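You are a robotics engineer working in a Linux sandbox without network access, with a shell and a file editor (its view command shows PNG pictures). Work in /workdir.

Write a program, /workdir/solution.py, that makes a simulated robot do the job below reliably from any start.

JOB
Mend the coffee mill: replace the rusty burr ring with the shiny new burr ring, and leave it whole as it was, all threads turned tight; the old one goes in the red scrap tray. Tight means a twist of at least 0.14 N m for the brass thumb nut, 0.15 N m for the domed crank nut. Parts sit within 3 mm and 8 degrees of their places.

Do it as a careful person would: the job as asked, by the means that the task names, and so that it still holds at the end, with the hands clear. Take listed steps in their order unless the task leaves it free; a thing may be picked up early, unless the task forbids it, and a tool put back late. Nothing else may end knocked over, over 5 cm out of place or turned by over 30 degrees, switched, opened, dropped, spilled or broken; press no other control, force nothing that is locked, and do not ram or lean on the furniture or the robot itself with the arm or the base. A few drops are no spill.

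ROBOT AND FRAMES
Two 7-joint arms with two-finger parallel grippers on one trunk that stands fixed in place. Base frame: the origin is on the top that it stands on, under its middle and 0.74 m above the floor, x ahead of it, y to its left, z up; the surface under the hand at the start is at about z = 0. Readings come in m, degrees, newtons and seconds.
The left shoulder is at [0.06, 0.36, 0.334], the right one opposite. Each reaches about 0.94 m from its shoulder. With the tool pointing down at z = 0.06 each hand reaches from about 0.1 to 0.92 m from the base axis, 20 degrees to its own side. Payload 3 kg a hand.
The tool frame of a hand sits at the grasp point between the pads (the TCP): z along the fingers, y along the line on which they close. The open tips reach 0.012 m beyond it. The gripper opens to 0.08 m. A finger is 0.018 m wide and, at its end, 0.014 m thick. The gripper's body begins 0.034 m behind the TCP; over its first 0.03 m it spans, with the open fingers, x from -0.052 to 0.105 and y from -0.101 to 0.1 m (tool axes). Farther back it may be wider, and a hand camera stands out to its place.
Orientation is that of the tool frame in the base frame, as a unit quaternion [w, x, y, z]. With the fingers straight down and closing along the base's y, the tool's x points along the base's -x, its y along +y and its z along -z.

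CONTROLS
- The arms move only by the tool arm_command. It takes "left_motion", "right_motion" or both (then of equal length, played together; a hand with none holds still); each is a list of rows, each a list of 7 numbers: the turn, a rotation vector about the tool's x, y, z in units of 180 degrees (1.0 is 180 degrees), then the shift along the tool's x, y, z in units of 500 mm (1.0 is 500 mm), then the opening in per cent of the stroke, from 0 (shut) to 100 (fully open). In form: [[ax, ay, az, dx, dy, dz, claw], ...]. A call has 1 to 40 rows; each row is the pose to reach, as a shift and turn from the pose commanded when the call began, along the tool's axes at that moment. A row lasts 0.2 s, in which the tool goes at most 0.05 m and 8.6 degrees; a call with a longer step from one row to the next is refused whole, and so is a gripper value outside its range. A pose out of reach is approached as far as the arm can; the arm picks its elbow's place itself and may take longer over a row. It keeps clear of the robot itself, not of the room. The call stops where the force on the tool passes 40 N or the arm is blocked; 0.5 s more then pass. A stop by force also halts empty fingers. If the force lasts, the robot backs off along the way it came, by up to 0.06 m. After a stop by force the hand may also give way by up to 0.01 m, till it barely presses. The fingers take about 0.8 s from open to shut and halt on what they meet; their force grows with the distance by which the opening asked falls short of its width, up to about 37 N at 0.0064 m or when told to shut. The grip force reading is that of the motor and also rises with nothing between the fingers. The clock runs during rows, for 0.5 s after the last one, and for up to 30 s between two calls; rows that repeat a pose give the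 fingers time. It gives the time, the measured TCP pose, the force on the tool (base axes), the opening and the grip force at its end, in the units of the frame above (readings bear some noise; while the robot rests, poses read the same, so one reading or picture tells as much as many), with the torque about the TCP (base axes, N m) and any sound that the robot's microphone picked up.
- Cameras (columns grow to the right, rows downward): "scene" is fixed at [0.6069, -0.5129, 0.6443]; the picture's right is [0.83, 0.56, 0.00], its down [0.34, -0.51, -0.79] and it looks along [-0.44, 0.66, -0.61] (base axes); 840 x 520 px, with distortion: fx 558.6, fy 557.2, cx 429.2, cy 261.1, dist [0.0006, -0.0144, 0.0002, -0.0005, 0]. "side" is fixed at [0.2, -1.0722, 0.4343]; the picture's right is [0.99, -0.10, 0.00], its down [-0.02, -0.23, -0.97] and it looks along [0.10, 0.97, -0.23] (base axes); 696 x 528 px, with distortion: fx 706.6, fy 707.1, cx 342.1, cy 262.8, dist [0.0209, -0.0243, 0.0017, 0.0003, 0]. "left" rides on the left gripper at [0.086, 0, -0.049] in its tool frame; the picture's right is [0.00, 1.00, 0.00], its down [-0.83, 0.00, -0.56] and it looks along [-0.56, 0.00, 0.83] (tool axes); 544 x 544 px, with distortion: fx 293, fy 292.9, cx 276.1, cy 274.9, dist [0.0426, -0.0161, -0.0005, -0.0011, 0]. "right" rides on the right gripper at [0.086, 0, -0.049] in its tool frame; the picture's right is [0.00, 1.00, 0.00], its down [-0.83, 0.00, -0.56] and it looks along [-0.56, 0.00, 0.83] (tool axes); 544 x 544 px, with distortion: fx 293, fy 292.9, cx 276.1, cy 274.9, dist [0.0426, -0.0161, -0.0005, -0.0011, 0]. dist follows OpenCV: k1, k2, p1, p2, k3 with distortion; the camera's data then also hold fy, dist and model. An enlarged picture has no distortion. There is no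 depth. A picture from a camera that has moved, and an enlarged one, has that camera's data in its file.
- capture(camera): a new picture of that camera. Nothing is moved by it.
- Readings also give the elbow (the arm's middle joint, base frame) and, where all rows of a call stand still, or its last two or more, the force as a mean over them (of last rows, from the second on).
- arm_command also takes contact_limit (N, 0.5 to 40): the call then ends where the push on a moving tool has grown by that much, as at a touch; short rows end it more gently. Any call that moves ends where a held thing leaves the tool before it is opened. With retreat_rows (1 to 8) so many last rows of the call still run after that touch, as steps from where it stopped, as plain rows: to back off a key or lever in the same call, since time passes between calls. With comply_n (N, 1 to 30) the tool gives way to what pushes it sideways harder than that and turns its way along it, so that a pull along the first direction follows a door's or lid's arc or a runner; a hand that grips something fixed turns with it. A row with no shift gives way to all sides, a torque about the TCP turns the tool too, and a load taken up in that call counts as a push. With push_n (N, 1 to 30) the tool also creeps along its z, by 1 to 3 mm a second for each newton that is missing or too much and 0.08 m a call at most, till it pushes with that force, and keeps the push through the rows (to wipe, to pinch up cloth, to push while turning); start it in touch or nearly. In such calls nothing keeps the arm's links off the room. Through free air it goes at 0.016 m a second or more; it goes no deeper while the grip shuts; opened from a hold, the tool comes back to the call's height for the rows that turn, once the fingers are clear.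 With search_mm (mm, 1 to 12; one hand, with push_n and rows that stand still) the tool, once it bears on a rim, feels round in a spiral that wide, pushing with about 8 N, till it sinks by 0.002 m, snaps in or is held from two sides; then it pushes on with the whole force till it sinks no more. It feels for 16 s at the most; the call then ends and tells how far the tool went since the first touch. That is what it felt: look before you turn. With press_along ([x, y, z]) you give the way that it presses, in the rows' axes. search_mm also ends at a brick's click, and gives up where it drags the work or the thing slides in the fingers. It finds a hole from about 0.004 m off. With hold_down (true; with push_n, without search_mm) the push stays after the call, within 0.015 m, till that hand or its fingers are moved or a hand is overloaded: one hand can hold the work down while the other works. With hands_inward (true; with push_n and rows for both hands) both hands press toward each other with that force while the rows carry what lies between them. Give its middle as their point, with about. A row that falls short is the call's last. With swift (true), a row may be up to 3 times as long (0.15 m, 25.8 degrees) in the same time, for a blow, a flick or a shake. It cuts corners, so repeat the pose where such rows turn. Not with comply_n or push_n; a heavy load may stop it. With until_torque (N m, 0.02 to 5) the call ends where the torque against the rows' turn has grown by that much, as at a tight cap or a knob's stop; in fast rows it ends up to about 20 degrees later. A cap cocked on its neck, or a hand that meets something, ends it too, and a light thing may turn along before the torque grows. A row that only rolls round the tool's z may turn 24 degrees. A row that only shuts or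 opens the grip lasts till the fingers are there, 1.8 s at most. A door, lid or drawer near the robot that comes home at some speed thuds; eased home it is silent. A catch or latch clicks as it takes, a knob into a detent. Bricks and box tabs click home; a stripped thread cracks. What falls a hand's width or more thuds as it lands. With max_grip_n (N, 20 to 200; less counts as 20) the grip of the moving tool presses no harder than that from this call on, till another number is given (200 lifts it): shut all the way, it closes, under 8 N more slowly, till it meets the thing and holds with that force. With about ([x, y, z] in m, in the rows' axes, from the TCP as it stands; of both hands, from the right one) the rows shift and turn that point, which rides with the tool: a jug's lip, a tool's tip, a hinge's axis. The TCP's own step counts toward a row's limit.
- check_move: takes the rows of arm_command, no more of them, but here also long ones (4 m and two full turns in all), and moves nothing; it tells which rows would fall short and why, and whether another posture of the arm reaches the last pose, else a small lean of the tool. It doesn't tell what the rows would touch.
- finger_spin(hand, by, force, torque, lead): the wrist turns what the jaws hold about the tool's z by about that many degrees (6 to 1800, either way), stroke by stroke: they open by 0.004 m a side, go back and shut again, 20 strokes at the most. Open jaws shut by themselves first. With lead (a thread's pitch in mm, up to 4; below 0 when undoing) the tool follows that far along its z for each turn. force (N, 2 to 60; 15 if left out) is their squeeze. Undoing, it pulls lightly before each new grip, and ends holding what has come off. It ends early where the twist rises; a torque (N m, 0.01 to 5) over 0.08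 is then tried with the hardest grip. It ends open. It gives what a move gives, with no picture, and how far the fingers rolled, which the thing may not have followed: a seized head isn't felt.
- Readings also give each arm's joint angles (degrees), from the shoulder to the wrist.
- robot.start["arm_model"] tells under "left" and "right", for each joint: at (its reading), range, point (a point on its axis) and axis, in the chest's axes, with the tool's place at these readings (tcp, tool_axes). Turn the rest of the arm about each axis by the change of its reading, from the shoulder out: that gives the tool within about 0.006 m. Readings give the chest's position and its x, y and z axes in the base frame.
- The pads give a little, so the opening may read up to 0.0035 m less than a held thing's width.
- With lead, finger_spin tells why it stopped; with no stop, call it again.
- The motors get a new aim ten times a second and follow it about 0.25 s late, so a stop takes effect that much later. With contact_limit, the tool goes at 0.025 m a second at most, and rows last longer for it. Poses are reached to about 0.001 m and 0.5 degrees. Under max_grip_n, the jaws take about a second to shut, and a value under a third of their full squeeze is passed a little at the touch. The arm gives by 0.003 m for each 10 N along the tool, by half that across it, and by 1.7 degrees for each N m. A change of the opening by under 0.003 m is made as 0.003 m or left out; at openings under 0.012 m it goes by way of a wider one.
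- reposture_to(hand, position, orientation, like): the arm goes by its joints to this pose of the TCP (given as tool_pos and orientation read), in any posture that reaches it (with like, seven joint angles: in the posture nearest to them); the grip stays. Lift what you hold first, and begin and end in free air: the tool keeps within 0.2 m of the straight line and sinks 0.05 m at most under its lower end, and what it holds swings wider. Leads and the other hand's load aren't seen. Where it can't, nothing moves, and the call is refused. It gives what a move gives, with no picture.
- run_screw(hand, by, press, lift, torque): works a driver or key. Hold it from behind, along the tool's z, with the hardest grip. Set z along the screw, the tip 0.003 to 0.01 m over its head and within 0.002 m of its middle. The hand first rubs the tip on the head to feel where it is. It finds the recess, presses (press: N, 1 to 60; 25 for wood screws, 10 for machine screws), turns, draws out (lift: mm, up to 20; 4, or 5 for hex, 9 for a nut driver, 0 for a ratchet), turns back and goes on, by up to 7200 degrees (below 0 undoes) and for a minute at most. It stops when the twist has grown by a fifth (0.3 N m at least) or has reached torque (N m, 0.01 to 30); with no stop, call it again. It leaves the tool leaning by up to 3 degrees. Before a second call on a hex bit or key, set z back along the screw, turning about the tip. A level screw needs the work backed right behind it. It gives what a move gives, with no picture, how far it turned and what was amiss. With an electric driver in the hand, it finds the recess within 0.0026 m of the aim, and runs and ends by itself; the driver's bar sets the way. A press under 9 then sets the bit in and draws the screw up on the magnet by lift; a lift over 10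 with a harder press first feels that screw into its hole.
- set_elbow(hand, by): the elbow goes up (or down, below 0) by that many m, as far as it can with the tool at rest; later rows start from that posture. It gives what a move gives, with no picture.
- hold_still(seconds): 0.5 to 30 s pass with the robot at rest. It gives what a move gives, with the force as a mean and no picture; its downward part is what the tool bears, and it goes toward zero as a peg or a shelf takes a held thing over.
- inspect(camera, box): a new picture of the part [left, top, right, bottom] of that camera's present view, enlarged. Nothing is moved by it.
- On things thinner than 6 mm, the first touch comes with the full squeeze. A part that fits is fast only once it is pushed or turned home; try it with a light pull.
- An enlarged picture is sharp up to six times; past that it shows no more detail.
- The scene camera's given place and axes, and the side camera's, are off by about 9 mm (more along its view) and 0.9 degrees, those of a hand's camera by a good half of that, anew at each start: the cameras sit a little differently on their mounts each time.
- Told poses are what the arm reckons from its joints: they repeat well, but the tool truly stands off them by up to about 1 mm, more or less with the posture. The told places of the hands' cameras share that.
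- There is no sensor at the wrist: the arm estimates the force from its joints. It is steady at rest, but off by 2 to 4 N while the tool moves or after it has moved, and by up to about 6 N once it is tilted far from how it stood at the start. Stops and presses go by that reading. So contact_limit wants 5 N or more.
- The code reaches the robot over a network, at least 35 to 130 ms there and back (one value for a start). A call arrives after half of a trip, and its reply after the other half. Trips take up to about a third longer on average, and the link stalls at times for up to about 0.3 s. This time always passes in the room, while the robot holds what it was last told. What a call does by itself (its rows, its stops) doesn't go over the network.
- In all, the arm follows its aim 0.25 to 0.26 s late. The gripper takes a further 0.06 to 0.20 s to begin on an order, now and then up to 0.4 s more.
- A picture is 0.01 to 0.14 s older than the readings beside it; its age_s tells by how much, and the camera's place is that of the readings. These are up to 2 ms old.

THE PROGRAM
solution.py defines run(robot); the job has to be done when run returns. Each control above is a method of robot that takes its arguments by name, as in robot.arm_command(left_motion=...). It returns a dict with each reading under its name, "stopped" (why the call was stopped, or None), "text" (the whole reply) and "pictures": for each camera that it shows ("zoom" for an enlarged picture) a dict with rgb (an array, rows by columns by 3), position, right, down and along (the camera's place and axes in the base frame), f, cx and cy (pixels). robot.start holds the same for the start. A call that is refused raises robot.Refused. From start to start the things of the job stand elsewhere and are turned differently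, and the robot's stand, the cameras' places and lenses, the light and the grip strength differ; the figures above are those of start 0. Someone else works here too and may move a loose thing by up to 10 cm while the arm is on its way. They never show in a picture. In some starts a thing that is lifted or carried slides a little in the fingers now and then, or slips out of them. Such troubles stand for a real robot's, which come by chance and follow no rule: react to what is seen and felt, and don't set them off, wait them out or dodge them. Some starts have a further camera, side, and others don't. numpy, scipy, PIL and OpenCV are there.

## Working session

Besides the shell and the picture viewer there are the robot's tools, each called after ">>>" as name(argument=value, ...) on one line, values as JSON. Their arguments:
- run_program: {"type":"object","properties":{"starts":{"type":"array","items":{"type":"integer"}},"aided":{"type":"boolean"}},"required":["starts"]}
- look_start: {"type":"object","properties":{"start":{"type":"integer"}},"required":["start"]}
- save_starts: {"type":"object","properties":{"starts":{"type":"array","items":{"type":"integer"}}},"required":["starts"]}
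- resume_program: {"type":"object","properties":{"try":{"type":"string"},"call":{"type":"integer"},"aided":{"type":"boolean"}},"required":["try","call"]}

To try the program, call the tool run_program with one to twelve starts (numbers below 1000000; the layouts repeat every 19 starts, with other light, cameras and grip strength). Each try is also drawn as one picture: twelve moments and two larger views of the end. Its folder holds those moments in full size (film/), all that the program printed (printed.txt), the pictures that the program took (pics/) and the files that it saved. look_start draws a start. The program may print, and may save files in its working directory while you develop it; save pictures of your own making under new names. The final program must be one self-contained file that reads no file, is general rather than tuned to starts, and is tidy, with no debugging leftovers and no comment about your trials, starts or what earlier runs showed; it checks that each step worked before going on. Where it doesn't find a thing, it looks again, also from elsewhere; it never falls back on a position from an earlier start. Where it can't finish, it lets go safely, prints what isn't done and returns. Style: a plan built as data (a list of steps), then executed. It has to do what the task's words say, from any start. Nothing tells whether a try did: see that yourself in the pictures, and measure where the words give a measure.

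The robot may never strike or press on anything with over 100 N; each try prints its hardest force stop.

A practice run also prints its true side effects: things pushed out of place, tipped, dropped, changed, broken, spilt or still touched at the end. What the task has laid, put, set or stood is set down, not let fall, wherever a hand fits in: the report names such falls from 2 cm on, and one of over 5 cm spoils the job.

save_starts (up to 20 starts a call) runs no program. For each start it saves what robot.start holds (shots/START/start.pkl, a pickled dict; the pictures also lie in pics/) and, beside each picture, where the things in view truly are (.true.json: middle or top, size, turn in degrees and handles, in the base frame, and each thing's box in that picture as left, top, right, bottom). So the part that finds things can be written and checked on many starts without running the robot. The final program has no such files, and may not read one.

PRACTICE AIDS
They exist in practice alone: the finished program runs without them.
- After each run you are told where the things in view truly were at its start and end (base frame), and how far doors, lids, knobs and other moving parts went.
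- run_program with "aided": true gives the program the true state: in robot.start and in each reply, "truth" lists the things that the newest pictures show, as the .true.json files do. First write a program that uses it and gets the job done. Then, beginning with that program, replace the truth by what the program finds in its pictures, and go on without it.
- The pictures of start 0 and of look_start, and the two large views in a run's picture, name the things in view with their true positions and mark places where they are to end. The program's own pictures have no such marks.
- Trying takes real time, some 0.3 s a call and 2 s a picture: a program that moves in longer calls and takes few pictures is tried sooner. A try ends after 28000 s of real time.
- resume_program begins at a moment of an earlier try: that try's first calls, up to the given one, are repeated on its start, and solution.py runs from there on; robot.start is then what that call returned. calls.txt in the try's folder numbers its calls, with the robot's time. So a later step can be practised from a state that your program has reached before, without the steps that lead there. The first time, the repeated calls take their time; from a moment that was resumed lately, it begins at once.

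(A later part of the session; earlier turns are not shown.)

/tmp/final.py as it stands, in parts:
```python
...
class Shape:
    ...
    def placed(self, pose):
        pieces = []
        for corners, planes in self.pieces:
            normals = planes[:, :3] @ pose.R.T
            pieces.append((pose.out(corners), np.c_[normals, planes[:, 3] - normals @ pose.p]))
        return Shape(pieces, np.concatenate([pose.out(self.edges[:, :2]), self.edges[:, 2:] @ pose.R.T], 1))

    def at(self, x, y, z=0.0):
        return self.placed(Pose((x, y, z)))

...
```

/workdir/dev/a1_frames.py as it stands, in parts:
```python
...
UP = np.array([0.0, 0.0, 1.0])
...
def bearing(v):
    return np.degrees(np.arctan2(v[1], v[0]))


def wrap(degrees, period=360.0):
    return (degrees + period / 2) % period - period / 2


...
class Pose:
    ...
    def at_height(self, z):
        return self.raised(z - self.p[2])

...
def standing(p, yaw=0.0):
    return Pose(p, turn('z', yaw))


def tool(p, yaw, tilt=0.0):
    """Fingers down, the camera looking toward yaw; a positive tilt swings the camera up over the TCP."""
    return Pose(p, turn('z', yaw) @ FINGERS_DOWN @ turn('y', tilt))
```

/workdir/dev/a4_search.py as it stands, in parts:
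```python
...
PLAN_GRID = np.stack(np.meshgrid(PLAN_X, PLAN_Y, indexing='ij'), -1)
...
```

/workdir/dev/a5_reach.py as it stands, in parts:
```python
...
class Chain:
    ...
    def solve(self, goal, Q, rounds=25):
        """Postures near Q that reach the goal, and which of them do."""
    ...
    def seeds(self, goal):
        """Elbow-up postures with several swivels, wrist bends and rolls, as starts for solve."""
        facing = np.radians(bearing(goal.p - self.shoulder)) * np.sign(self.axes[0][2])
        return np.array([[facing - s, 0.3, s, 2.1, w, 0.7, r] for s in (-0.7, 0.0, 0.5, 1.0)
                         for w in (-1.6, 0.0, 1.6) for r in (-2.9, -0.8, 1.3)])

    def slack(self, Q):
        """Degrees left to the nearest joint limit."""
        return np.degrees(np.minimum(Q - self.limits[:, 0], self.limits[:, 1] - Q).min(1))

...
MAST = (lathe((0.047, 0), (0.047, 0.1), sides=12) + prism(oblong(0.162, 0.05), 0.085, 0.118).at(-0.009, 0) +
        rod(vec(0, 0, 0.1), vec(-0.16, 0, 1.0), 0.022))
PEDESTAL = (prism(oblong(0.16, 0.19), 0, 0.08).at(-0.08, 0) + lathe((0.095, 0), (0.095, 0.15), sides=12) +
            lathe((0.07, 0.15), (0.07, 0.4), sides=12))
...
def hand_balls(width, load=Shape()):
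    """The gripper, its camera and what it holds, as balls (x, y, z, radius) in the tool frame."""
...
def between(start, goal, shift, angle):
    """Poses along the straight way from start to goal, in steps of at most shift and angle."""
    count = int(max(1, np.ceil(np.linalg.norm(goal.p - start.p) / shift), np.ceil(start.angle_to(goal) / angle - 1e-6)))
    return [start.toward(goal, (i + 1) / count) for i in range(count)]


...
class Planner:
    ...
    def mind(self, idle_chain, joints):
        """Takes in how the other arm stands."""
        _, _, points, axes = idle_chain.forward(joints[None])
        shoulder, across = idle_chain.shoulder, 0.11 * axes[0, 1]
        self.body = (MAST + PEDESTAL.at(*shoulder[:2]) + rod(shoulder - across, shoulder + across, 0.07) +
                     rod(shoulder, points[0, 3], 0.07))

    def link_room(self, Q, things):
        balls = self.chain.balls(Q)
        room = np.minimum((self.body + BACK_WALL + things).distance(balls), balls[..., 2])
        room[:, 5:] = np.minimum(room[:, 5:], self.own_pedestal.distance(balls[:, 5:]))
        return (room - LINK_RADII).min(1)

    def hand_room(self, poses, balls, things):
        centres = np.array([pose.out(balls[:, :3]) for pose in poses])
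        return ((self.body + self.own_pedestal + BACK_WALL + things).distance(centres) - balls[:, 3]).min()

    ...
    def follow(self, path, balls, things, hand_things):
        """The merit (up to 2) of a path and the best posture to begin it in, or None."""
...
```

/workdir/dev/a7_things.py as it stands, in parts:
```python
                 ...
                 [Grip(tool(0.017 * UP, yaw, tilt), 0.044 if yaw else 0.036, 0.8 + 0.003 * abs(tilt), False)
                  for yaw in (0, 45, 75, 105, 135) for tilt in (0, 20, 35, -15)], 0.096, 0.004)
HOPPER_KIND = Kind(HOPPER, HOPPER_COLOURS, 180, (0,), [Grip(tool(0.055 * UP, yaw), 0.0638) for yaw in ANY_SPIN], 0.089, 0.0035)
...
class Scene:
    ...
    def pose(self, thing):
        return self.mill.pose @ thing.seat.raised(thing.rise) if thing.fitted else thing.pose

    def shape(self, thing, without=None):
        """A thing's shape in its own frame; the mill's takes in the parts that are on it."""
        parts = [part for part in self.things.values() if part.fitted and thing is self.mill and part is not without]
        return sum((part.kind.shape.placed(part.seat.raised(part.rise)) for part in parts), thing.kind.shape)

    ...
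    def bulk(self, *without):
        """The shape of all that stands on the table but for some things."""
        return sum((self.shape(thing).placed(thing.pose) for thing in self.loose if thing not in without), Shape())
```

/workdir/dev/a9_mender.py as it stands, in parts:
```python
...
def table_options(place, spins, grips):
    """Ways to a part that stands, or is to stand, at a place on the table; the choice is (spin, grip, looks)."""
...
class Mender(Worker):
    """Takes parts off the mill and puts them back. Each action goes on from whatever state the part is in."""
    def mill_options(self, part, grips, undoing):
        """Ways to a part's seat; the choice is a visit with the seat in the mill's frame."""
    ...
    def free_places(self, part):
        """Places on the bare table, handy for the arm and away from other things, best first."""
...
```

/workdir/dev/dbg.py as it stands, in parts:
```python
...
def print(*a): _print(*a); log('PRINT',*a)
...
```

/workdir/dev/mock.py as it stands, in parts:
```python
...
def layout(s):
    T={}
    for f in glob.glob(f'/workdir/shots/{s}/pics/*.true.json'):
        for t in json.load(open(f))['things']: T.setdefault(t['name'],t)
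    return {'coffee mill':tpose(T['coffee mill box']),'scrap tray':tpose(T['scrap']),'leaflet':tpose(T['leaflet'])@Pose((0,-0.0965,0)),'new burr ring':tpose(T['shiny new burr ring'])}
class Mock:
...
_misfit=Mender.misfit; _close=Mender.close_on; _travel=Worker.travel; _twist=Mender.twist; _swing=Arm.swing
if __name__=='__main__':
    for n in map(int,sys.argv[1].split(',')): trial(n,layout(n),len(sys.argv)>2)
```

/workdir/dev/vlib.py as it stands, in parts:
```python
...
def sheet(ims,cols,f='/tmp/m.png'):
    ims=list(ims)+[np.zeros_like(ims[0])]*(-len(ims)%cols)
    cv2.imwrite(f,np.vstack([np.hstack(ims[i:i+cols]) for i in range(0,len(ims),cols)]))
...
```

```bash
            handy = abs(wrap(down.yaw + 180 - bearing(point - self.arm.chain.shoulder) - 30))
            options.append((0.05 * rank + 0.001 * handy, [down.at_height(TRAVEL_HEIGHT), down.raised(0.003)], place))
        return options

    def park(self):
        """Stands the held part on the table where it can be taken again in a grip that fits the mill."""
        part, grip = self.load.part, self.load.grip
        options = self.placings(self.free_places(part))
        if not grip.fits:
            things, grips = self.scene.bulk(), [grip for grip in part.kind.grips if grip.fits]
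            options = [(drawback + 2 - route.merit, path, place) for drawback, path, place in options for route in self.planner.routes(
                table_options(place, part.kind.spins, grips), hand_balls(grips[0].width + APPROACH_GAP), things, things)[:1]]
        self.set_down(options)

    def insert(self, part):
        """Lowers the held part onto its seat, or a nut onto the start of its thread, and lets go of it."""
        arm = self.arm
        visit = self.visit(part, [self.load.grip], False)
        self.check_load()
        rise = THREAD_LENGTH if part.kind.thread else 0
        rest = visit.seat.raised(rise)
        goal = rest @ self.load.inside.inv()
        arm.insist(arm.go(goal.at_height(arm.aim.p[2])))
        arm.insist(arm.go(goal.raised(part.kind.entry - rise), shift=0.02))
        self.lower(rest)
        for attempt in range(4):
            if self.shortfall(rest) > 0.0015:
                arm.go(arm.aim, rest=4)
                self.check_load()
            if self.shortfall(rest) < part.kind.play:
                self.let_go(STROKE_GAP if part.kind.thread else 0.016)
                part.fitted, part.rise = True, rise
                return visit._replace(seat=visit.seat.shifted((part.pose.p - rest.p) * [1, 1, 0] * bool(attempt)))
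            if attempt < 3:
                arm.feel_in()
        arm.insist(arm.go(arm.aim.at_height(goal.p[2] + part.kind.entry + 0.01), shift=0.003, contact_limit=14))
        self.park()
        raise Trouble(f'the {part.name} does not go home')

    def misfit(self, part, looks):
        """Looks at a part on the mill and gives its pose against its seat, or None if it is not there."""
        scene, mill = self.scene, self.scene.mill
        self.rise()
        views = self.views_from(looks, mill)
        mill.pose, _ = self.best_match(mill, views, [mill.pose], 0.006)
        seat, others = mill.pose @ part.seat, scene.shape(mill, part).placed(mill.pose)
        views.append(self.look_at(part))
        freedom = ON_SEAT * [1, 1, 1, 1, 1, bool(part.kind.period)]
        pose, support = max((match(views, part.kind.shape, seat.raised(rise), freedom, 0.003, others) for rise in (0, 0.004, 0.008, 0.014)),
                            key=lambda fit: fit[1])
        return seat.inv() @ pose if support > GOOD_MATCH else None

    def confirm(self, part, looks):
        """Makes sure by pictures that a part sits in its place on the mill."""
        misfit = self.misfit(part, looks)
        if not misfit:
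            part.fitted, part.known, part.pose = False, False, self.scene.mill.pose
            raise Trouble(f'the {part.name} is not on its seat')
        if misfit.p[2] > 0.0045 or misfit.tilt > 7:
            part.rise = max(misfit.p[2], 0.001)
            raise Trouble(f'the {part.name} is not right down')

    # ---- the steps of the plan

    def lay_aside(self, part):
        if part.fitted:
            self.take_off(part)
        if self.load:
            self.park()
        elif not part.known:
            self.find(part)

    def in_tray(self, part):
        return (np.abs(self.scene.tray.pose.into(part.pose.p)[:2]) < [0.05, 0.035]).all()

    def scrap(self, part):
        tray = self.scene.tray
        if part.fitted:
            self.take_off(part)
        elif not self.load:
            self.find(tray)
            self.find(part)
            if self.in_tray(part):
                return
            self.pick_up(part, part.kind.grips)
        self.find(tray)
        self.set_down(self.placings([tray.pose.out(vec(x, y, TRAY_FLOOR)) for x, y in ((0, 0), (0.02, 0), (-0.02, 0))]))

    def refit(self, part):
        arm, thread = self.arm, part.kind.thread
        if part.fitted and not thread:
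            if part.rise:
                self.take_off(part)
            else:
                return self.confirm(part, self.begin(self.mill_options(part, part.kind.grips[:1], False)).choice.looks)
        if part.fitted:
            visit = self.visit(part, part.kind.grips, False)
            self.close_on(part, visit.grip, visit.seat.raised(part.lift))
        else:
            for _ in range(3):
                if self.load and self.load.grip.fits:
                    break
                if self.load:
                    self.park()
                self.pick_up(part, self.usable_grips(part) + [grip for grip in part.kind.grips if not grip.fits])
            visit = self.insert(part)
        if thread:
            start = visit.seat @ visit.grip.hold
            arm.insist(arm.go(start.raised(part.lift)))
            self.screw_down(part, start, visit.sweep)
            arm.insist(arm.go(start.raised(part.lift)))
        self.confirm(part, visit.looks[::-1])

    def recover(self):
        """After a trouble: finds out whether the fingers still hold their load, and gets the hand up."""
        arm, load, low = self.arm, self.load, self.arm.pose.p[2] < 0.13
        if load:
            arm.grip(0)
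            if abs(arm.width - load.grip.width) > 0.003:
                self.let_go()
                load.part.pose, load.part.known = load.part.pose.at_height(0), False
        else:
            arm.grip(arm.width + STROKE_GAP)
        near = [thing for thing in self.scene.loose if low and thing.met and level_gap(thing.pose.p, arm.pose.p) < 0.15]
        arm.go(arm.aim.at_height(max(arm.aim.p[2], TRAVEL_HEIGHT)), shift=0.01)
        for thing in near:
            with suppress(Trouble):
                self.find(thing)

    def withdraw(self):
        """Sets down what the fingers hold and lifts the hand clear."""
        for _ in range(2):
            try:
                if self.load:
                    self.park()
            except Trouble:
                self.recover()
        with suppress(Trouble):
            self.rise(0.36)


# ---------------------------------------------------------------- the plan

PLAN = [
    ('find the things', Mender.survey, None),
    ('take off the', Mender.lay_aside, 'domed nut'),
    ('take off the', Mender.lay_aside, 'crank'),
    ('take off the', Mender.lay_aside, 'first thumb nut'),
    ('take off the', Mender.lay_aside, 'second thumb nut'),
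    ('take off the', Mender.lay_aside, 'hopper'),
    ('scrap the', Mender.scrap, 'rusty burr ring'),
    ('fit the', Mender.refit, 'new burr ring'),
    ('fit the', Mender.refit, 'hopper'),
    ('screw on the', Mender.refit, 'first thumb nut'),
    ('screw on the', Mender.refit, 'second thumb nut'),
    ('fit the', Mender.refit, 'crank'),
    ('screw on the', Mender.refit, 'domed nut'),
    ('check on the', Mender.scrap, 'rusty burr ring'),
]
ATTEMPTS = 5


def run(robot):
    mender = Mender(robot)
    for index, (words, action, name) in enumerate(PLAN):
        for _ in range(ATTEMPTS):
            try:
                action(mender, *[mender.scene.things[name]] if name else [])
                break
            except (Trouble, robot.Refused) as trouble:
                print(f'{words} {name or ""}: {trouble}')
                mender.recover()
        else:
            mender.withdraw()
            print('Not done:', '; '.join(f'{words} {name or ""}' for words, _, name in PLAN[index:]))
            return
    mender.withdraw()
    print('The mill is mended.')
EOF
python3 - <<'EOF'
def sub(f,a,b):
    s=open(f).read(); assert s.count(a)==1,(f,a,s.count(a)); open(f,'w').write(s.replace(a,b))
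sub('dev/a1_frames.py','from itertools','from contextlib import suppress\nfrom itertools')
f='dev/a7_things.py'
sub(f,"self.pose, self.known, self.rise = None, False, 0.0","self.pose, self.met, self.known, self.rise = None, False, False, 0.0")
sub(f,"# entry: how far over its seat it is clear of the spindle or stud","# entry: how far over its seat it is clear of the spindle or stud; play: how far over it it may be let go")
sub(f,"'shape colours period spins grips entry thread', defaults=[(0,), (), 0.0, None]","'shape colours period spins grips entry play thread', defaults=[(0,), (), 0.0, 0.0, None]")
sub(f,", 0.096)",", 0.096, 0.004)"); sub(f,", 0.089)",", 0.089, 0.0035)"); sub(f,", 0.032)",", 0.032, 0.005)")
sub(f,"0.0209)], 0.018,","0.0209)], 0.018, 0.002,"); sub(f,"0.023)], 0.018,","0.023)], 0.018, 0.002,")
sub('dev/a9_mender.py',"STROKE_GAP, APPROACH_GAP = 0.009, 0.018\n","STROKE_GAP, APPROACH_GAP = 0.009, 0.018\nTABLE_MIDDLE = vec(0.33, -0.02)\nTWIST_LEFT = 0.55  # the share of a twist that the pads still hold after a moment's rest\n")
f='dev/dbg.py'
s=open(f).read()
a=s.index("_wrap(Mender,'seen_in_fingers'"); b=s.index("for _n in ('take_off'")
s=s[:a]+'''_wrap(Mender,'check_load',post=lambda s,r,*a:_rec('hand',s.load.part,s.load.seen)+f"{s.load.part.name} {'fresh' if a else ''} inside {_d(s.load.inside@s.load.grip.hold)} seen {_d(s.load.seen@s.load.grip.hold)} {_S['last']}")
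_wrap(Mender,'twist',post=lambda s,r,n,st,a:f'{a} -> {r:.3f}')
_wrap(Mender,'lower',post=lambda s,r,g:f'err {(((s.arm.pose@s.load.inside).p-g.p)*1000).round(1)} F{s.arm.force} {s.load.part.name}')
_wrap(Mender,'misfit',post=lambda s,r,p,l:f"{_d(r) if isinstance(r,Pose) else r}")
_wrap(Arm,'feel_in',True)
'''+s[b:]
s=s.replace('''        return f(m,*a)
    return g''','''        pickle.dump(_dump(m),open(f"state_{_S['calls']}.pkl",'wb'))
        return f(m,*a)
    return g
def _dump(m):
    P=lambda x:x and (x.p,x.R)
    return dict(things={n:dict(fitted=t.fitted,rise=t.rise,known=t.known,met=t.met,pose=P(t.pose)) for n,t in m.scene.things.items()},mount=P(m.arm.mount),aim=P(m.arm.aim),opening=m.arm.opening,bare=np.packbits(m.bare),
        load=m.load and (m.load.part.name,P(m.load.grip.hold),tuple(m.load.grip[1:]),P(m.load.inside),P(m.load.seen)),step=_S.get('step'),model={k:_S['start'][k] for k in('arm_model','chest position','chest axes')})''')
s=s.replace("def _step(f):\n    def g(m,*a):\n        _S['mender']=m;","def _step(f,i):\n    def g(m,*a):\n        _S['mender']=m; _S['step']=i;").replace("PLAN=[(w,_step(f),n) for w,f,n in PLAN]","PLAN=[(w,_step(f,i),n) for i,(w,f,n) in enumerate(PLAN)]")
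s=s.replace("s.start=r.start;","s.start=_S['start']=r.start;")
s=s.replace("def _state():\n    m=_S['mender']; return {n:dict(fitted","def _state():\n    m=_S['mender']; return {n:dict(met=t.met,fitted")
open(f,'w').write(s)
s=open('dev/mock.py').read()
s=s.replace("def arm_command(s,contact_limit=None,**k):","def arm_command(s,contact_limit=None,push_n=0,search_mm=0,press_along=0,**k):")
s=s.replace("    M=Mender(R);","    Mender.misfit=lambda s,p,l:(_misfit(s,p,l),Pose(0*UP))[1]\n    M=Mender(R);").replace("_close=Mender.close_on;","_misfit=Mender.misfit; _close=Mender.close_on;")
s=s.replace("g['match']=lambda views,shape,pose,*a,**k:(pose,0.7)","g['match']=lambda views,shape,pose,*a,**k:(pose,0.7)")
s=s.replace("        if not name: M.bare","        if name and action is Mender.lay_aside: parks.append(M.scene.things[name].pose.p[:2].round(2).tolist())\n        if not name: M.bare").replace("merits=[];","merits=[]; parks=[];").replace("min(rooms),flush","min(rooms),parks,flush")
open('dev/mock.py','w').write(s)
EOF
(python3 dev/mock.py 0,1,2,3,4,5,6,7,8,9 > /tmp/m1.txt 2>&1 &  python3 dev/mock.py 10,11,12,13,14,15,16,17,18 > /tmp/m2.txt 2>&1; wait); cat /tmp/m1.txt /tmp/m2.txt | cut -c1-330
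```

```text
0 sim 918s cpu 20s pics 96 swings 35 [(0.53, 'fit new burr ring'), (1.15, 'scrap rusty burr ring'), (1.46, 'screw second thumb nut')] (0.031, 'fit hopper') [[0.34, -0.01], [0.41, 0.04], [0.34, 0.06], [0.27, 0.02], [0.48, -0.09]]
1 sim 916s cpu 19s pics 95 swings 35 [(0.98, 'fit new burr ring'), (1.31, 'scrap rusty burr ring'), (1.57, 'fit new burr ring')] (0.034, 'fit hopper') [[0.35, 0.03], [0.42, 0.07], [0.45, -0.02], [0.46, -0.09], [0.48, -0.33]]
2 sim 886s cpu 11s pics 91 swings 33 [(1.09, 'fit new burr ring'), (1.14, 'scrap rusty burr ring'), (1.8, 'fit crank')] (0.035, 'fit hopper') [[0.22, 0.03], [0.18, 0.17], [0.41, -0.13], [0.26, 0.18], [0.48, -0.33]]
3 sim 935s cpu 18s pics 95 swings 35 [(1.04, 'scrap rusty burr ring'), (1.19, 'fit new burr ring'), (1.5, 'fit new burr ring')] (0.016, 'screw second thumb nut') [[0.1, 0.15], [0.29, 0.4], [0.16, 0.05], [0.54, -0.48], [0.48, -0.34]]
4 sim 925s cpu 19s pics 95 swings 35 [(-0.76, 'fit new burr ring'), (1.33, 'fit new burr ring'), (1.4, 'scrap rusty burr ring')] (0.03, 'fit new burr ring') [[0.34, 0.17], [0.44, -0.27], [0.27, 0.21], [0.54, -0.24], [0.5, -0.4]]
5 sim 930s cpu 20s pics 96 swings 35 [(-0.07, 'screw second thumb nut'), (0.82, 'take second thumb nut'), (1.13, 'fit new burr ring')] (0.009, 'take second thumb nut') [[0.45, 0.0], [0.45, -0.34], [0.52, -0.02], [0.3, -0.08], [0.44, -0.14]]
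FAIL 6 fit new burr ring the hand finds no way there
6 sim 430s cpu 5s pics 38 swings 19 [(1.2, 'scrap rusty burr ring'), (1.77, 'take second thumb nut'), (1.95, 'find None')] (0.031, 'take domed nut') [[0.39, 0.0], [0.46, -0.41], [0.39, -0.08], [0.18, 0.0], [0.46, -0.21]]
7 sim 917s cpu 16s pics 95 swings 35 [(0.96, 'fit new burr ring'), (1.21, 'scrap rusty burr ring'), (1.49, 'fit crank')] (0.032, 'fit crank') [[0.34, -0.03], [0.45, -0.39], [0.17, 0.12], [0.39, -0.07], [0.46, -0.19]]
8 sim 918s cpu 17s pics 95 swings 35 [(0.97, 'fit new burr ring'), (1.21, 'scrap rusty burr ring'), (1.62, 'fit new burr ring')] (-0.012, 'fit new burr ring') [[0.39, -0.06], [0.32, 0.3], [0.39, 0.0], [0.09, 0.15], [0.48, -0.32]]
9 sim 918s cpu 15s pics 96 swings 35 [(1.19, 'fit new burr ring'), (1.23, 'scrap rusty burr ring'), (1.32, 'fit new burr ring')] (0.034, 'take hopper') [[0.33, -0.02], [0.33, 0.24], [0.38, -0.08], [0.39, -0.02], [0.48, -0.39]]
10 sim 894s cpu 16s pics 91 swings 33 [(0.43, 'screw second thumb nut'), (0.94, 'fit new burr ring'), (1.11, 'scrap rusty burr ring')] (0.032, 'fit hopper') [[0.38, -0.08], [0.35, 0.17], [0.41, -0.14], [0.28, 0.05], [0.48, -0.37]]
FAIL 11 take second thumb nut the hand finds no way there
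11 sim 261s cpu 4s pics 23 swings 12 [(1.75, 'find None'), (1.86, 'take crank'), (1.89, 'take first thumb nut')] (-0.001, 'find None') [[0.33, -0.02], [0.48, -0.36], [0.3, 0.05]]
12 sim 900s cpu 17s pics 91 swings 33 [(0.23, 'screw second thumb nut'), (0.74, 'scrap rusty burr ring'), (0.93, 'take second thumb nut')] (0.032, 'take hopper') [[0.3, 0.06], [0.38, 0.27], [0.2, -0.01], [0.24, 0.02], [0.48, -0.42]]
13 sim 918s cpu 24s pics 95 swings 35 [(0.62, 'fit new burr ring'), (1.53, 'scrap rusty burr ring'), (1.69, 'fit new burr ring')] (-0.006, 'fit new burr ring') [[0.34, 0.02], [0.36, 0.06], [0.4, 0.0], [0.36, 0.21], [0.47, -0.28]]
FAIL 14 fit new burr ring the hand finds no way there
14 sim 447s cpu 6s pics 38 swings 19 [(1.34, 'take second thumb nut'), (1.47, 'scrap rusty burr ring'), (1.53, 'scrap rusty burr ring')] (0.05, 'take second thumb nut') [[0.36, -0.02], [0.39, -0.09], [0.42, 0.0], [0.28, 0.2], [0.48, -0.33]]
15 sim 949s cpu 19s pics 96 swings 35 [(-0.06, 'screw second thumb nut'), (0.65, 'take second thumb nut'), (0.75, 'fit new burr ring')] (0.03, 'take crank') [[0.33, -0.02], [0.38, -0.16], [0.3, 0.05], [0.24, 0.02], [0.48, -0.4]]
16 sim 918s cpu 17s pics 96 swings 35 [(1.11, 'fit new burr ring'), (1.16, 'scrap rusty burr ring'), (1.19, 'fit new burr ring')] (0.033, 'fit hopper') [[0.34, -0.03], [0.39, -0.14], [0.38, 0.15], [0.51, -0.24], [0.48, -0.4]]
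17 sim 921s cpu 15s pics 95 swings 35 [(0.38, 'fit new burr ring'), (1.11, 'scrap rusty burr ring'), (1.22, 'fit new burr ring')] (0.018, 'find None') [[0.39, -0.09], [0.47, -0.43], [0.22, 0.06], [0.16, 0.1], [0.47, -0.25]]
18 sim 957s cpu 18s pics 104 swings 37 [(0.63, 'fit new burr ring'), (0.63, 'fit new burr ring'), (0.86, 'fit new burr ring')] (0.033, 'fit new burr ring') [[0.35, -0.03], [0.37, 0.21], [0.39, 0.03], [0.39, -0.09], [0.48, -0.4]]
```

```bash
cd /workdir; cat > dev/planmap.py <<'EOF'
import sys
exec(open('/workdir/dev/mock.py').read().split("if __name__")[0])
ims=[]
for n in map(int,sys.argv[1].split(',')):
    L=layout(n); R=Mock(n); M=Mender(R); S=M.scene
    for k,p in L.items(): S.things[k].pose=p
    M.planner.mind(M.idle.chain,np.radians([-140,25,0,50,0,95,0]))
    M.bare[:]=(PLAN_GRID[...,0]<0.67)&(PLAN_GRID[...,1]>-0.52)&(PLAN_GRID[...,0]>-0.1)
    im=np.full((330,440,3),200,np.uint8); px=lambda P:np.c_[220-P[:,1]*380,290-P[:,0]*380].astype(np.int32)
    def draw(sh,c):
        for cs,_ in sh.pieces: cv2.fillConvexPoly(im,cv2.convexHull(px(cs)),c)
    draw(MAST+PEDESTAL.at(0.06,0.36)+PEDESTAL.at(0.06,-0.36),(255,255,255)); draw(S.bulk(),(60,60,120))
    for nm in ('domed nut','crank','first thumb nut','second thumb nut','hopper'):
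        t=S.things[nm]; t.fitted=False; p=M.free_places(t)[0]; t.pose=standing(p-t.middle*[1,1,0]); draw(t.kind.shape.placed(t.pose),(0,120,0))
    cv2.putText(im,str(n),(5,20),0,0.7,(0,0,0),2); im[:,-1]=0; im[-1]=0; ims.append(im)
sheet(ims,4)
EOF
python3 dev/planmap.py 0,1,2,3,4,5,6,7,8,9,10,11,12,13,14,15,16,17,18
```

```text
(no output)
```

View /tmp/m.png

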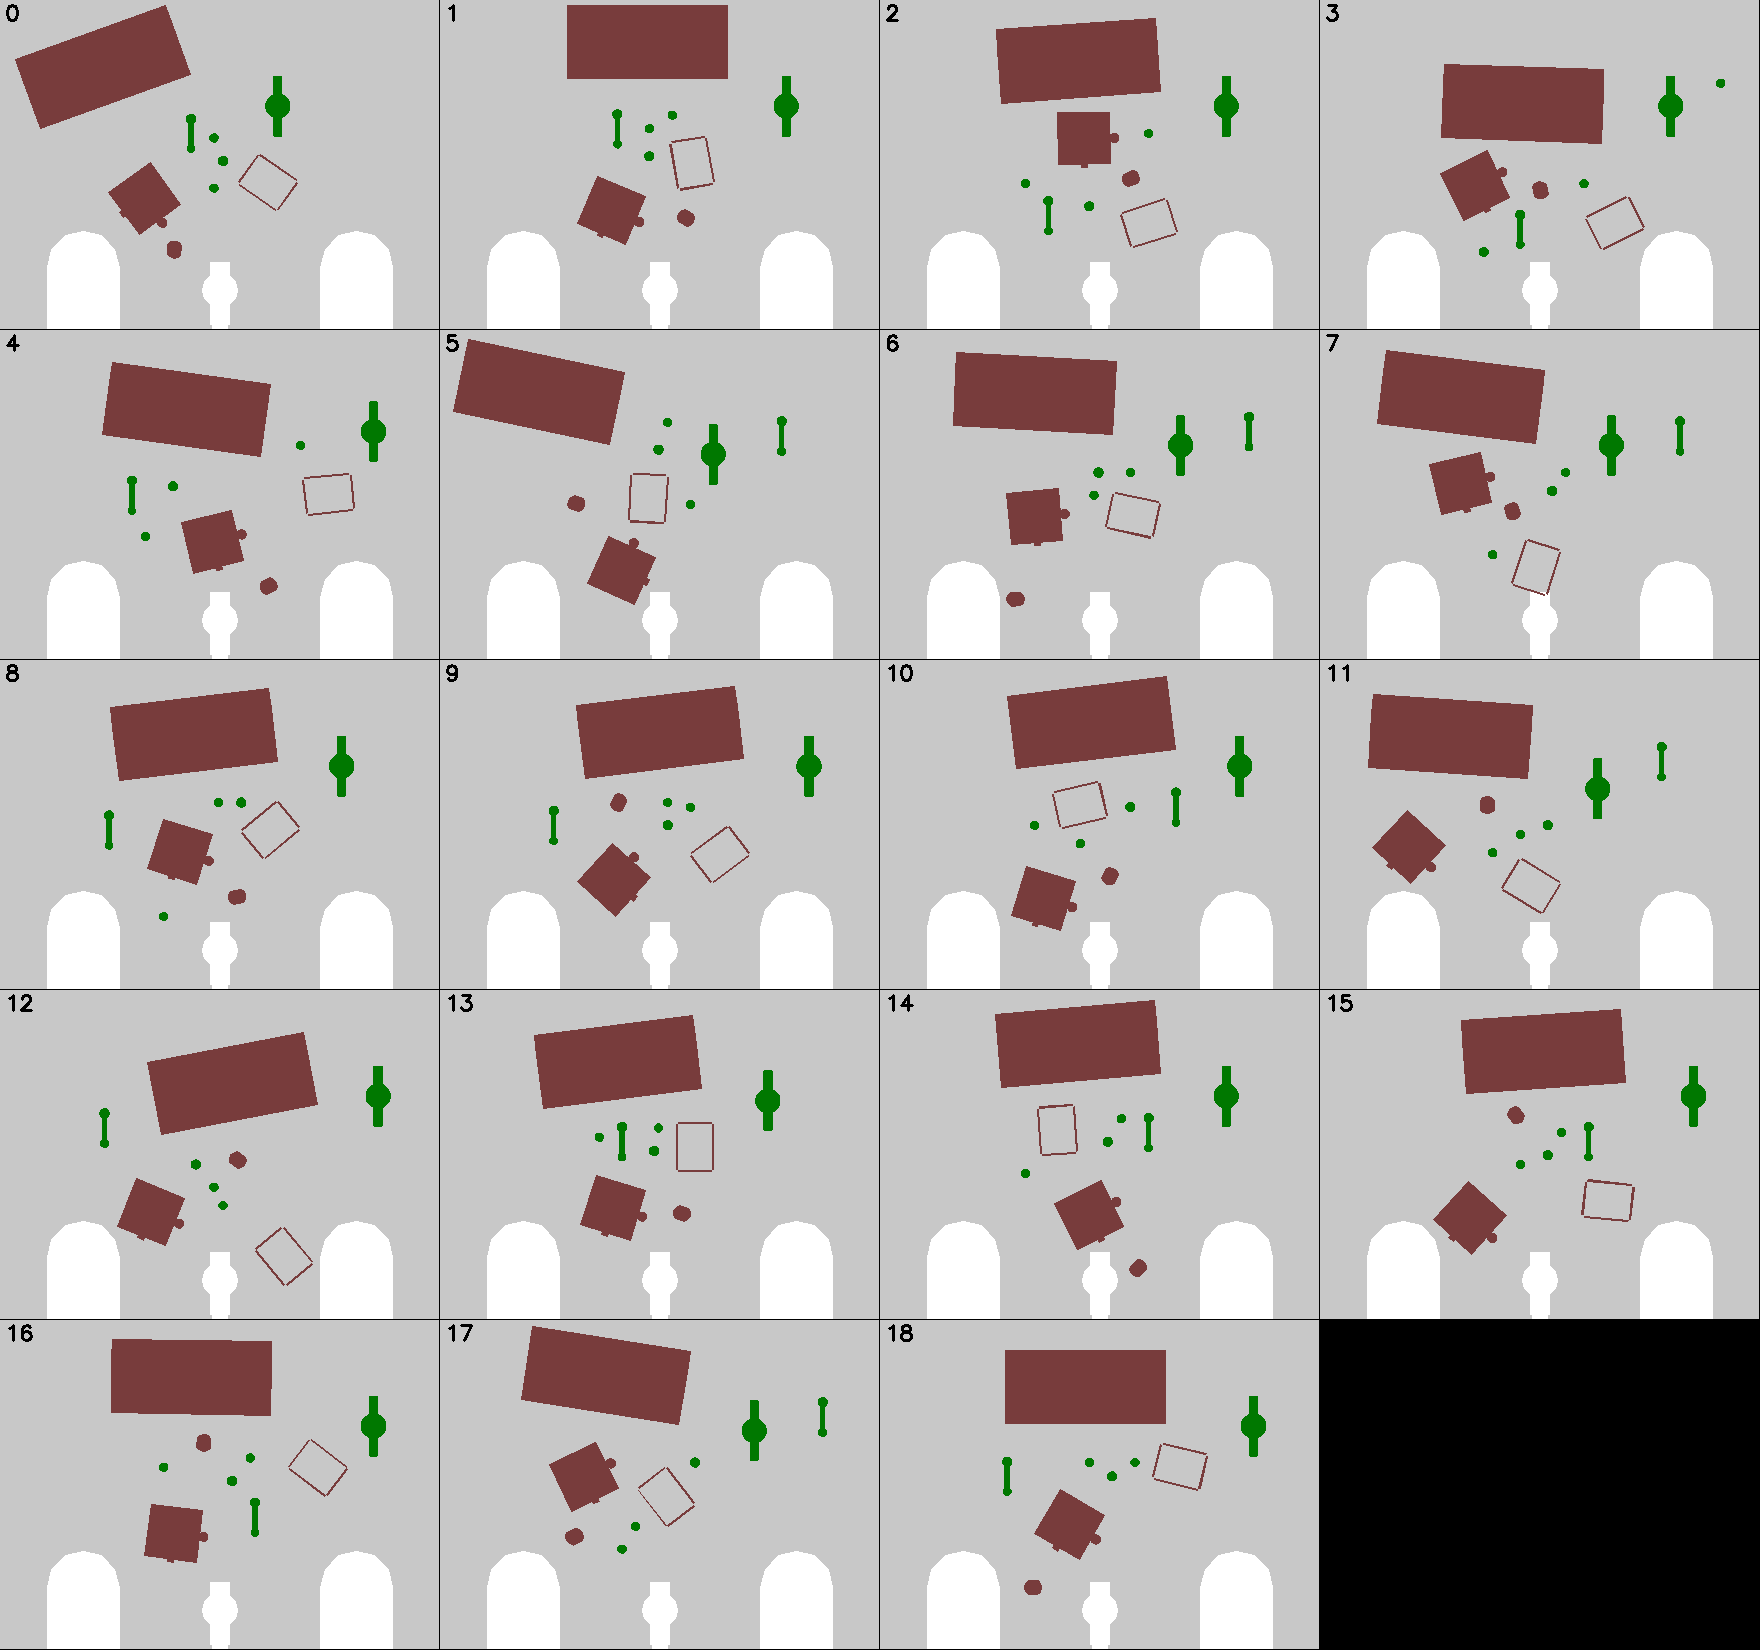

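```bash
cd /workdir; cat > dev/reachscan.py <<'EOF'
import sys
exec(open('/workdir/dev/mock.py').read().split("if __name__")[0])
def setup(n):
    L=layout(n); R=Mock(n); M=Mender(R); S=M.scene
    for k,p in L.items(): S.things[k].pose=p
    away=bearing(S.mill.pose.p-M.idle.chain.shoulder)+180
    M.planner.mind(M.idle.chain,np.radians([-np.clip(away,100,160),25,0,50,0,95,0]))
    return M,S
def probe(M,pose,balls,things,hthings):
    P=M.planner; h=P.hand_room([pose],balls,hthings); Q,ok=P.chain.solve(pose,P.chain.seeds(pose),40); Q=Q[ok]; Q=Q[P.chain.slack(Q)>2] if len(Q) else Q
    if not len(Q): return f'{h*1000:4.0f}/ ---'
    return f'{h*1000:4.0f}/{P.link_room(Q,things).max()*1000:4.0f}'
if __name__=='__main__':
  for n in map(int,sys.argv[1].split(',')):
    M,S=setup(n); ring=S.things['new burr ring']
    for t in S.things.values():
        if t.fitted: t.fitted=False
    print(n,ring.pose.p.round(3),ring.pose.yaw,'tilts -20 0 20 35 45')
    for yaw in range(-180,180,20):
        print(yaw,[probe(M,tool(ring.pose.p+0.018*UP,yaw,t),hand_balls(0.06),S.bulk(),S.bulk(ring)) for t in (-20,0,20,35,45)])
EOF
python3 dev/reachscan.py 6,14,4,18
```

```text
6 [0.055 0.222 0.   ] -87.0 tilts -20 0 20 35 45
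-180 [' -55/   5', ' -57/  -6', ' -52/  -4', ' -48/  17', ' -46/   9']
-160 [' -62/ -12', ' -46/  -6', ' -33/  14', ' -40/  13', ' -42/  20']
-140 [' -50/ -28', ' -30/  -6', ' -29/  23', ' -21/  32', ' -16/  13']
-120 [' -46/ -48', ' -42/  -6', ' -26/  29', '  -7/  27', '   6/  -1']
-100 [' -68/ -65', ' -63/  -6', ' -38/  38', ' -15/  24', '   3/  -8']
-80 [' -68/ -62', ' -61/  -6', ' -36/  35', ' -12/  42', '   5/  19']
-60 [' -54/ -43', ' -35/  -6', ' -23/  26', '  -5/  21', '   8/  40']
-40 [' -52/ -31', ' -28/  -6', '  -9/  27', '   4/  43', '   8/  22']
-20 [' -62/ -28', ' -48/  -6', ' -37/  20', ' -26/  36', ' -19/   1']
0 [' -52/  -4', ' -57/  -6', ' -55/   5', ' -52/  13', ' -50/  -3']
20 [' -33/  14', ' -46/  -6', ' -62/ -12', ' -67/ -12', ' -68/  -4']
40 [' -29/  23', ' -30/  -6', ' -50/ -28', ' -66/ -39', ' -75/ -39']
60 ['  -4/  29', ' -20/  -6', ' -33/ -48', ' -55/ -64', ' -69/ -71']
80 ['   8/  38', ' -14/  -6', ' -35/ -65', ' -46/-104', ' -51/ -85']
100 ['   8/  35', ' -14/  -6', ' -32/ -62', ' -50/ -94', ' -64/ -81']
120 ['  10/  28', ' -10/  -6', ' -43/ -43', ' -58/ -59', ' -72/ -64']
140 ['  -9/  32', ' -28/  -6', ' -52/ -31', ' -68/ -32', ' -78/ -30']
160 [' -37/  20', ' -48/  -6', ' -62/ -28', ' -64/  -5', ' -63/ -10']
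14 [ 0.031 -0.101  0.   ] -46.99999999999999 tilts -20 0 20 35 45
-180 [' -27/  27', ' -32/  31', ' -45/  25', ' -48/  17', ' -46/  26']
-160 [' -40/  20', ' -43/  31', ' -34/  33', ' -24/  20', ' -17/  26']
-140 [' -40/   7', ' -25/  31', '  -7/  42', '   6/  41', '  13/  45']
-120 [' -25/  -1', ' -16/  31', '  -0/  54', '  17/  24', '  24/  13']
-100 [' -17/  -9', ' -18/  31', ' -10/  55', '   7/  10', '  24/ ---']
-80 [' -53/ -30', ' -39/  31', ' -12/  53', '   7/ ---', '  24/ ---']
-60 [' -42/ -43', ' -39/  31', ' -12/  12', '  10/  19', '  22/ -14']
-40 [' -27/ -28', '  -9/  31', '  -4/  15', '   2/  44', '  -2/  31']
-20 [' -32/  -3', ' -22/  31', '  -6/  37', '   4/  35', '  -7/  34']
0 [' -45/  25', ' -32/  31', ' -27/  27', ' -15/  13', '  -7/   3']
20 [' -34/  38', ' -43/  31', ' -40/  20', ' -32/  -2', ' -26/ -19']
40 ['  -7/  50', ' -25/  31', ' -40/   7', ' -49/ -13', ' -51/ -32']
60 ['  20/  57', '   2/  31', ' -25/  -1', ' -35/ -32', ' -45/ -40']
80 ['  26/  43', '   7/  31', '  -6/  -9', ' -24/ -33', ' -36/ -49']
100 ['  25/  53', '   2/  31', ' -20/ -30', ' -32/ -50', ' -36/ -52']
120 ['  14/  53', '   4/  31', ' -18/ -43', ' -27/ -64', ' -40/ -49']
140 ['  10/  38', '  -5/  31', ' -27/ -28', ' -30/ -28', ' -40/ -36']
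160 ['  -6/  20', ' -22/  31', ' -32/  -3', ' -37/  -6', ' -45/  -9']
4 [ 0.089 -0.128  0.   ] -68.00000000000001 tilts -20 0 20 35 45
-180 ['  15/  44', '   6/  58', '   0/  47', '  -6/  39', ' -14/  35']
-160 ['   2/  32', '   5/  58', '   1/  61', '   1/  53', '   2/  48']
-140 [' -11/  24', '  -9/  58', '  14/  51', '  19/  24', '  11/  12']
-120 ['  -4/  20', '   1/  58', '  20/  36', '  36/  -6', '  21/ ---']
-100 ['   9/  21', '  15/  58', '  28/  27', '  47/ ---', '  36/ ---']
-80 ['   6/  17', '  -7/  58', '  20/  32', '  28/ ---', '  11/ ---']
-60 [' -17/  13', '  -1/  58', '  25/  39', '  12/  10', '   0/  -6']
-40 ['  -8/  15', '  -2/  58', '   2/  57', '  12/  47', '  13/  41']
-20 ['   2/  27', '  18/  58', '  -7/  57', ' -11/  59', '  -7/  53']
0 ['   0/  47', '   6/  58', '  15/  44', '  -4/  34', ' -15/  27']
20 ['   1/  61', '   5/  58', '   2/  32', '   5/  13', '  -9/  -3']
40 ['  14/  51', '   6/  41', '   0/  24', ' -12/  -1', '  -9/ -20']
60 ['  23/  36', '  22/  58', '   1/  20', ' -11/  -5', ' -22/ -23']
80 ['  12/  27', '  28/  58', '  18/  21', '  -5/  -6', ' -17/ -13']
100 ['  22/  32', '  34/  58', '   6/  17', ' -14/ -20', ' -19/ -42']
120 ['  25/  39', '   9/  58', '  -7/  13', '  -4/ -35', '  -2/ -49']
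140 ['   2/  57', '  -2/  58', '   9/  15', ' -22/ -36', ' -35/ -46']
160 ['  -7/  57', '  18/  58', '   2/  27', ' -13/   5', ' -22/   2']
18 [0.059 0.176 0.   ] -91.0 tilts -20 0 20 35 45
-180 [' -10/  38', ' -14/  41', ' -14/  25', ' -14/  31', ' -14/  25']
-160 [' -19/  26', '  -9/  41', '  -3/  36', '   2/   6', '   4/  -3']
-140 [' -17/  11', '   5/  41', '  17/  35', '  25/   8', '  12/ -18']
-120 [' -11/  -3', '   0/  41', '  20/  34', '  25/ -19', '  24/ -46']
-100 [' -33/ -20', ' -18/  41', '   7/  15', '  10/ -11', '   6/ -31']
-80 [' -38/ -19', ' -19/  41', '   8/  38', '  11/  16', '   1/ -15']
-60 [' -25/  -8', ' -11/  41', '  20/  26', '  12/  10', '   1/  -6']
-40 ['  -7/  -6', '  10/  41', '  32/  12', '  24/   1', '  13/ -18']
-20 [' -19/   6', '  -3/  18', '   8/  22', '  15/   1', '  -2/ -18']
0 [' -14/ -19', ' -14/  37', ' -10/  38', '  -6/  10', ' -12/  -6']
20 ['  -3/   1', '  -9/  41', ' -19/  26', ' -21/  28', ' -22/  16']
40 ['  17/  28', '   5/  41', '  -7/  11', ' -26/  -8', ' -33/  -6']
60 ['  15/  34', '  21/  41', '   7/  -3', ' -17/ -31', ' -33/ -52']
80 ['  12/  16', '  28/  41', '  11/ -20', '  -0/ -70', '  -9/ -90']
100 ['  20/  20', '  32/  41', '   9/ -19', ' -11/ -69', ' -28/ -89']
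120 ['  20/  30', '  28/  41', '  -3/  -8', ' -31/ -31', ' -48/ -51']
140 ['  -5/   4', '  17/  41', ' -17/  -6', ' -33/  -7', ' -41/  -4']
160 ['  -5/  21', '  -3/  41', ' -19/   6', ' -21/  17', ' -25/  18']
```

```bash
cd /workdir; sed -i 's/for tilt in (0, 20, 35, -15)\]/for tilt in (0, -22, 20, 35)]/' dev/a7_things.py; cat > /tmp/t2.py <<'EOF'
exec(open('/workdir/dev/reachscan.py').read().split("if __name__=='__main__':\n  for")[0])
for n in (6,14,4):
    M,S=setup(n); ring=S.things['new burr ring']; P=M.planner
    for t in S.things.values():
        if t.fitted: t.fitted=False
    for d,path,(spin,grip,looks) in table_options(ring.pose,ring.kind.spins,ring.kind.grips):
        b=hand_balls(0.054); poses=path[:1]+[p for a,c in zip(path,path[1:]) for p in between(a,c,0.05,24)]
        down=path[-2]; h0=P.hand_room([down],b,S.bulk(ring))
        if h0>0:
            r=P.follow(path,b,S.bulk(),S.bulk(ring))
            print(n,round(wrap(down.yaw+180)),round(180-down.tilt),round(h0*1000),round(P.hand_room(poses,b,S.bulk(ring))*1000),r and (round(r[0],2),np.degrees(r[1]).round()),[probe(M,down.at_height(z),b,S.bulk(),S.bulk(ring)) for z in (0.02,0.1,0.18,0.26)])
M,S=setup(11); nut=S.things['second thumb nut']; S.things['crank'].fitted=S.things['domed nut'].fitted=False; P=M.planner
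for d,path,v in M.mill_options(nut,nut.kind.grips,True):
    b=hand_balls(0.021); r=P.follow(path,b,S.bulk(),S.bulk(S.mill))
    if len(v.looks)==1: print(round(wrap(path[-3].yaw+180)),v.sweep,r and round(r[0],2),[probe(M,p,b,S.bulk(),S.bulk(S.mill)) for p in path])
EOF
python3 /tmp/t2.py
```

```text
6 -87 45 9 -9 None ['   9/  11', '  34/  27', '  -1/  40', '  -1/  53']
6 -42 35 5 -25 None ['   5/  40', '   7/  53', ' -17/  43', ' -25/  55']
6 93 22 10 -8 None ['  10/  40', '  16/  26', '  22/  14', '  -8/  22']
14 -47 45 6 6 None ['   9/  10', '  30/ ---', '  45/ ---', '  45/  34']
14 -47 35 5 5 None ['   5/  37', '  31/  47', '  39/  47', '  48/  50']
14 58 22 19 19 None ['  19/  62', '  25/  65', '  32/  52', '  32/ ---']
14 88 0 4 -7 None ['   4/  33', '  35/ -72', '  43/ ---', '  52/  44']
14 88 0 4 -14 None ['   4/  33', '  35/ -72', '  43/ ---', '  52/  44']
14 88 0 4 4 None ['   4/  33', '  35/ -72', '  43/ ---', '  52/  44']
14 88 22 27 27 None ['  27/  49', '  41/  49', '  57/  42', '  65/ ---']
14 133 0 5 -14 None ['   5/  33', '  23/ ---', '  35/ ---', '  44/  45']
14 133 0 5 5 None ['   5/  33', '  23/ ---', '  35/ ---', '  44/  45']
14 133 0 5 5 None ['   5/  33', '  23/ ---', '  35/ ---', '  44/  45']
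14 133 22 10 10 None ['  10/  42', '  35/ ---', '  61/  60', '  69/ ---']
14 -122 20 1 1 None ['   1/  53', '  25/  47', '  31/  33', '  31/ ---']
14 -122 35 18 18 None ['  18/  27', '  25/  29', '  43/  50', '  41/ ---']
14 -92 35 6 6 None ['   8/ ---', '  39/ ---', '  47/ ---', '  55/  21']
4 -68 20 23 23 None ['  23/  36', '  48/  44', '  68/  44', '  68/ ---']
4 -68 35 15 15 None ['  15/  -2', '  40/ ---', '  40/ ---', '  40/ ---']
4 -23 0 14 7 None ['  14/  59', '  41/ ---', '  51/ ---', '  59/ ---']
4 -23 0 14 6 None ['  14/  59', '  41/ ---', '  51/ ---', '  59/ ---']
4 -23 0 14 14 None ['  14/  59', '  41/ ---', '  51/ ---', '  59/ ---']
4 -23 22 2 2 None ['   2/  17', '  25/ ---', '  44/ ---', '  44/  42']
4 7 0 2 2 None ['   2/  59', '  21/  57', '  67/ ---', '  67/ ---']
4 7 0 2 2 None ['   2/  59', '  21/  57', '  67/ ---', '  67/ ---']
4 7 0 2 2 None ['   2/  59', '  21/  57', '  67/ ---', '  67/ ---']
4 7 22 2 2 None ['   2/  53', '  19/  25', '  43/ ---', '  56/ ---']
4 7 20 14 11 None ['  13/  41', '  25/  49', '  74/ ---', '  74/  55']
4 7 35 4 4 (np.float64(0.11), array([ 43., -44.,  18., 167.,  37.,  85.,  33.])) ['   4/  27', '  28/  54', '  74/  54', '  79/  74']
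4 37 0 6 6 None ['   6/  41', '  31/ ---', '  45/ ---', '  54/ ---']
4 37 0 6 6 None ['   6/  41', '  31/ ---', '  45/ ---', '  54/ ---']
4 37 0 6 6 None ['   6/  41', '  31/ ---', '  45/ ---', '  54/ ---']
4 37 22 12 12 None ['  12/  50', '  36/ ---', '  46/  31', '  54/ ---']
4 67 0 29 25 None ['  29/  59', '  34/  73', '  57/ ---', '  57/ ---']
4 67 0 29 5 None ['  29/  59', '  34/  73', '  57/ ---', '  57/ ---']
4 67 0 29 29 None ['  29/  59', '  34/  73', '  57/ ---', '  57/ ---']
4 67 22 16 16 None ['  16/  24', '  19/  24', '  43/  24', '  43/ ---']
4 67 20 6 6 (np.float64(0.2), array([ 55., -45.,  25., 164.,  19.,  80.,  -4.])) ['   6/  22', '  36/  54', '  45/  51', '  53/  85']
4 112 0 19 16 None ['  18/  59', '  46/ ---', '  70/ ---', '  70/ ---']
4 112 0 19 19 None ['  18/  59', '  46/ ---', '  70/ ---', '  70/ ---']
4 112 0 19 19 None ['  18/  59', '  46/ ---', '  70/ ---', '  70/ ---']
4 112 22 32 32 None ['  32/  30', '  32/  37', '  45/ ---', '  57/ ---']
4 157 0 14 7 None ['  14/  59', '  41/ ---', '  65/ ---', '  65/ ---']
4 157 0 14 14 None ['  14/  59', '  41/ ---', '  65/ ---', '  65/ ---']
4 157 0 14 14 None ['  14/  59', '  41/ ---', '  65/ ---', '  65/ ---']
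4 157 20 2 2 None ['   4/  24', '  28/ ---', '  68/ ---', '  75/  49']
4 -173 0 2 2 None ['   2/  59', '  21/  72', '  67/ ---', '  67/ ---']
4 -173 0 2 2 None ['   2/  59', '  21/  72', '  67/ ---', '  67/ ---']
4 -173 0 2 2 None ['   2/  59', '  21/  72', '  67/ ---', '  67/ ---']
4 -173 22 15 12 None ['  15/  40', '  25/  41', '  75/ ---', '  75/  58']
4 -173 20 4 3 None ['   4/  53', '  19/ ---', '  46/ ---', '  55/ ---']
4 -143 20 11 11 None ['  11/  54', '  36/  59', '  46/  63', '  54/ ---']
4 -143 35 16 16 None ['  16/  29', '  29/ ---', '  45/ ---', '  48/ ---']
4 -113 0 10 7 None ['  10/  59', '  51/ -11', '  57/ ---', '  65/ ---']
4 -113 0 10 5 None ['  10/  59', '  51/ -11', '  57/ ---', '  65/ ---']
4 -113 0 10 10 None ['  10/  59', '  51/ -11', '  57/ ---', '  65/ ---']
4 -113 22 1 -1 None ['   2/  19', '  14/  57', '  43/  57', '  51/  89']
4 -113 20 26 26 None ['  26/  32', '  61/  32', '  70/  32', '  75/ ---']
4 -113 35 42 42 None ['  42/ ---', '  47/ ---', '  67/ ---', '  67/   9']
-136 23.75 None ['  42/  83', '  30/ ---', '  55/  53', '  39/  53', '  11/ ---']
-136 47.5 None ['  42/  83', '  30/ ---', '  55/  53', '  23/  53', '  14/ ---']
-136 71.25 None ['  42/  83', '  30/ ---', '  55/  53', '  24/ ---', '  33/ ---']
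-136 95.0 None ['  42/  83', '  30/ ---', '  55/  53', '  42/  35', '  22/ ---']
-112 23.75 None ['  34/  82', '  11/ ---', '  39/  53', '  23/  53', '  14/ ---']
-112 47.5 None ['  34/  82', '  11/ ---', '  39/  53', '  24/ ---', '  33/ ---']
-112 71.25 None ['  34/  82', '  11/ ---', '  39/  53', '  42/  35', '  22/ ---']
-88 23.75 None ['  40/  81', '  14/ ---', '  23/  53', '  24/ ---', '  33/ ---']
-88 47.5 None ['  40/  81', '  14/ ---', '  23/  53', '  42/  35', '  22/ ---']
-64 23.75 None ['  51/  82', '  33/ ---', '  24/ ---', '  42/  35', '  22/ ---']
44 23.75 None ['  42/  78', '  30/ ---', '  36/  53', '  39/  53', '  11/ ---']
44 47.5 None ['  42/  78', '  30/ ---', '  36/  53', '  23/  53', '  14/ ---']
44 71.25 None ['  42/  78', '  30/ ---', '  36/  53', '  24/  53', '  33/ ---']
44 95.0 None ['  42/  78', '  30/ ---', '  36/  53', '  42/  53', '  60/ ---']
68 23.75 None ['  34/  78', '  11/ ---', '  39/  53', '  23/  53', '  14/ ---']
68 47.5 None ['  34/  78', '  11/ ---', '  39/  53', '  24/  53', '  33/ ---']
68 71.25 None ['  34/  78', '  11/ ---', '  39/  53', '  42/  53', '  60/ ---']
92 23.75 None ['  40/  79', '  14/ ---', '  23/  53', '  24/  53', '  33/ ---']
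92 47.5 None ['  40/  79', '  14/ ---', '  23/  53', '  42/  53', '  60/ ---']
116 23.75 None ['  57/  80', '  33/ ---', '  24/  53', '  42/  53', '  60/ ---']
```

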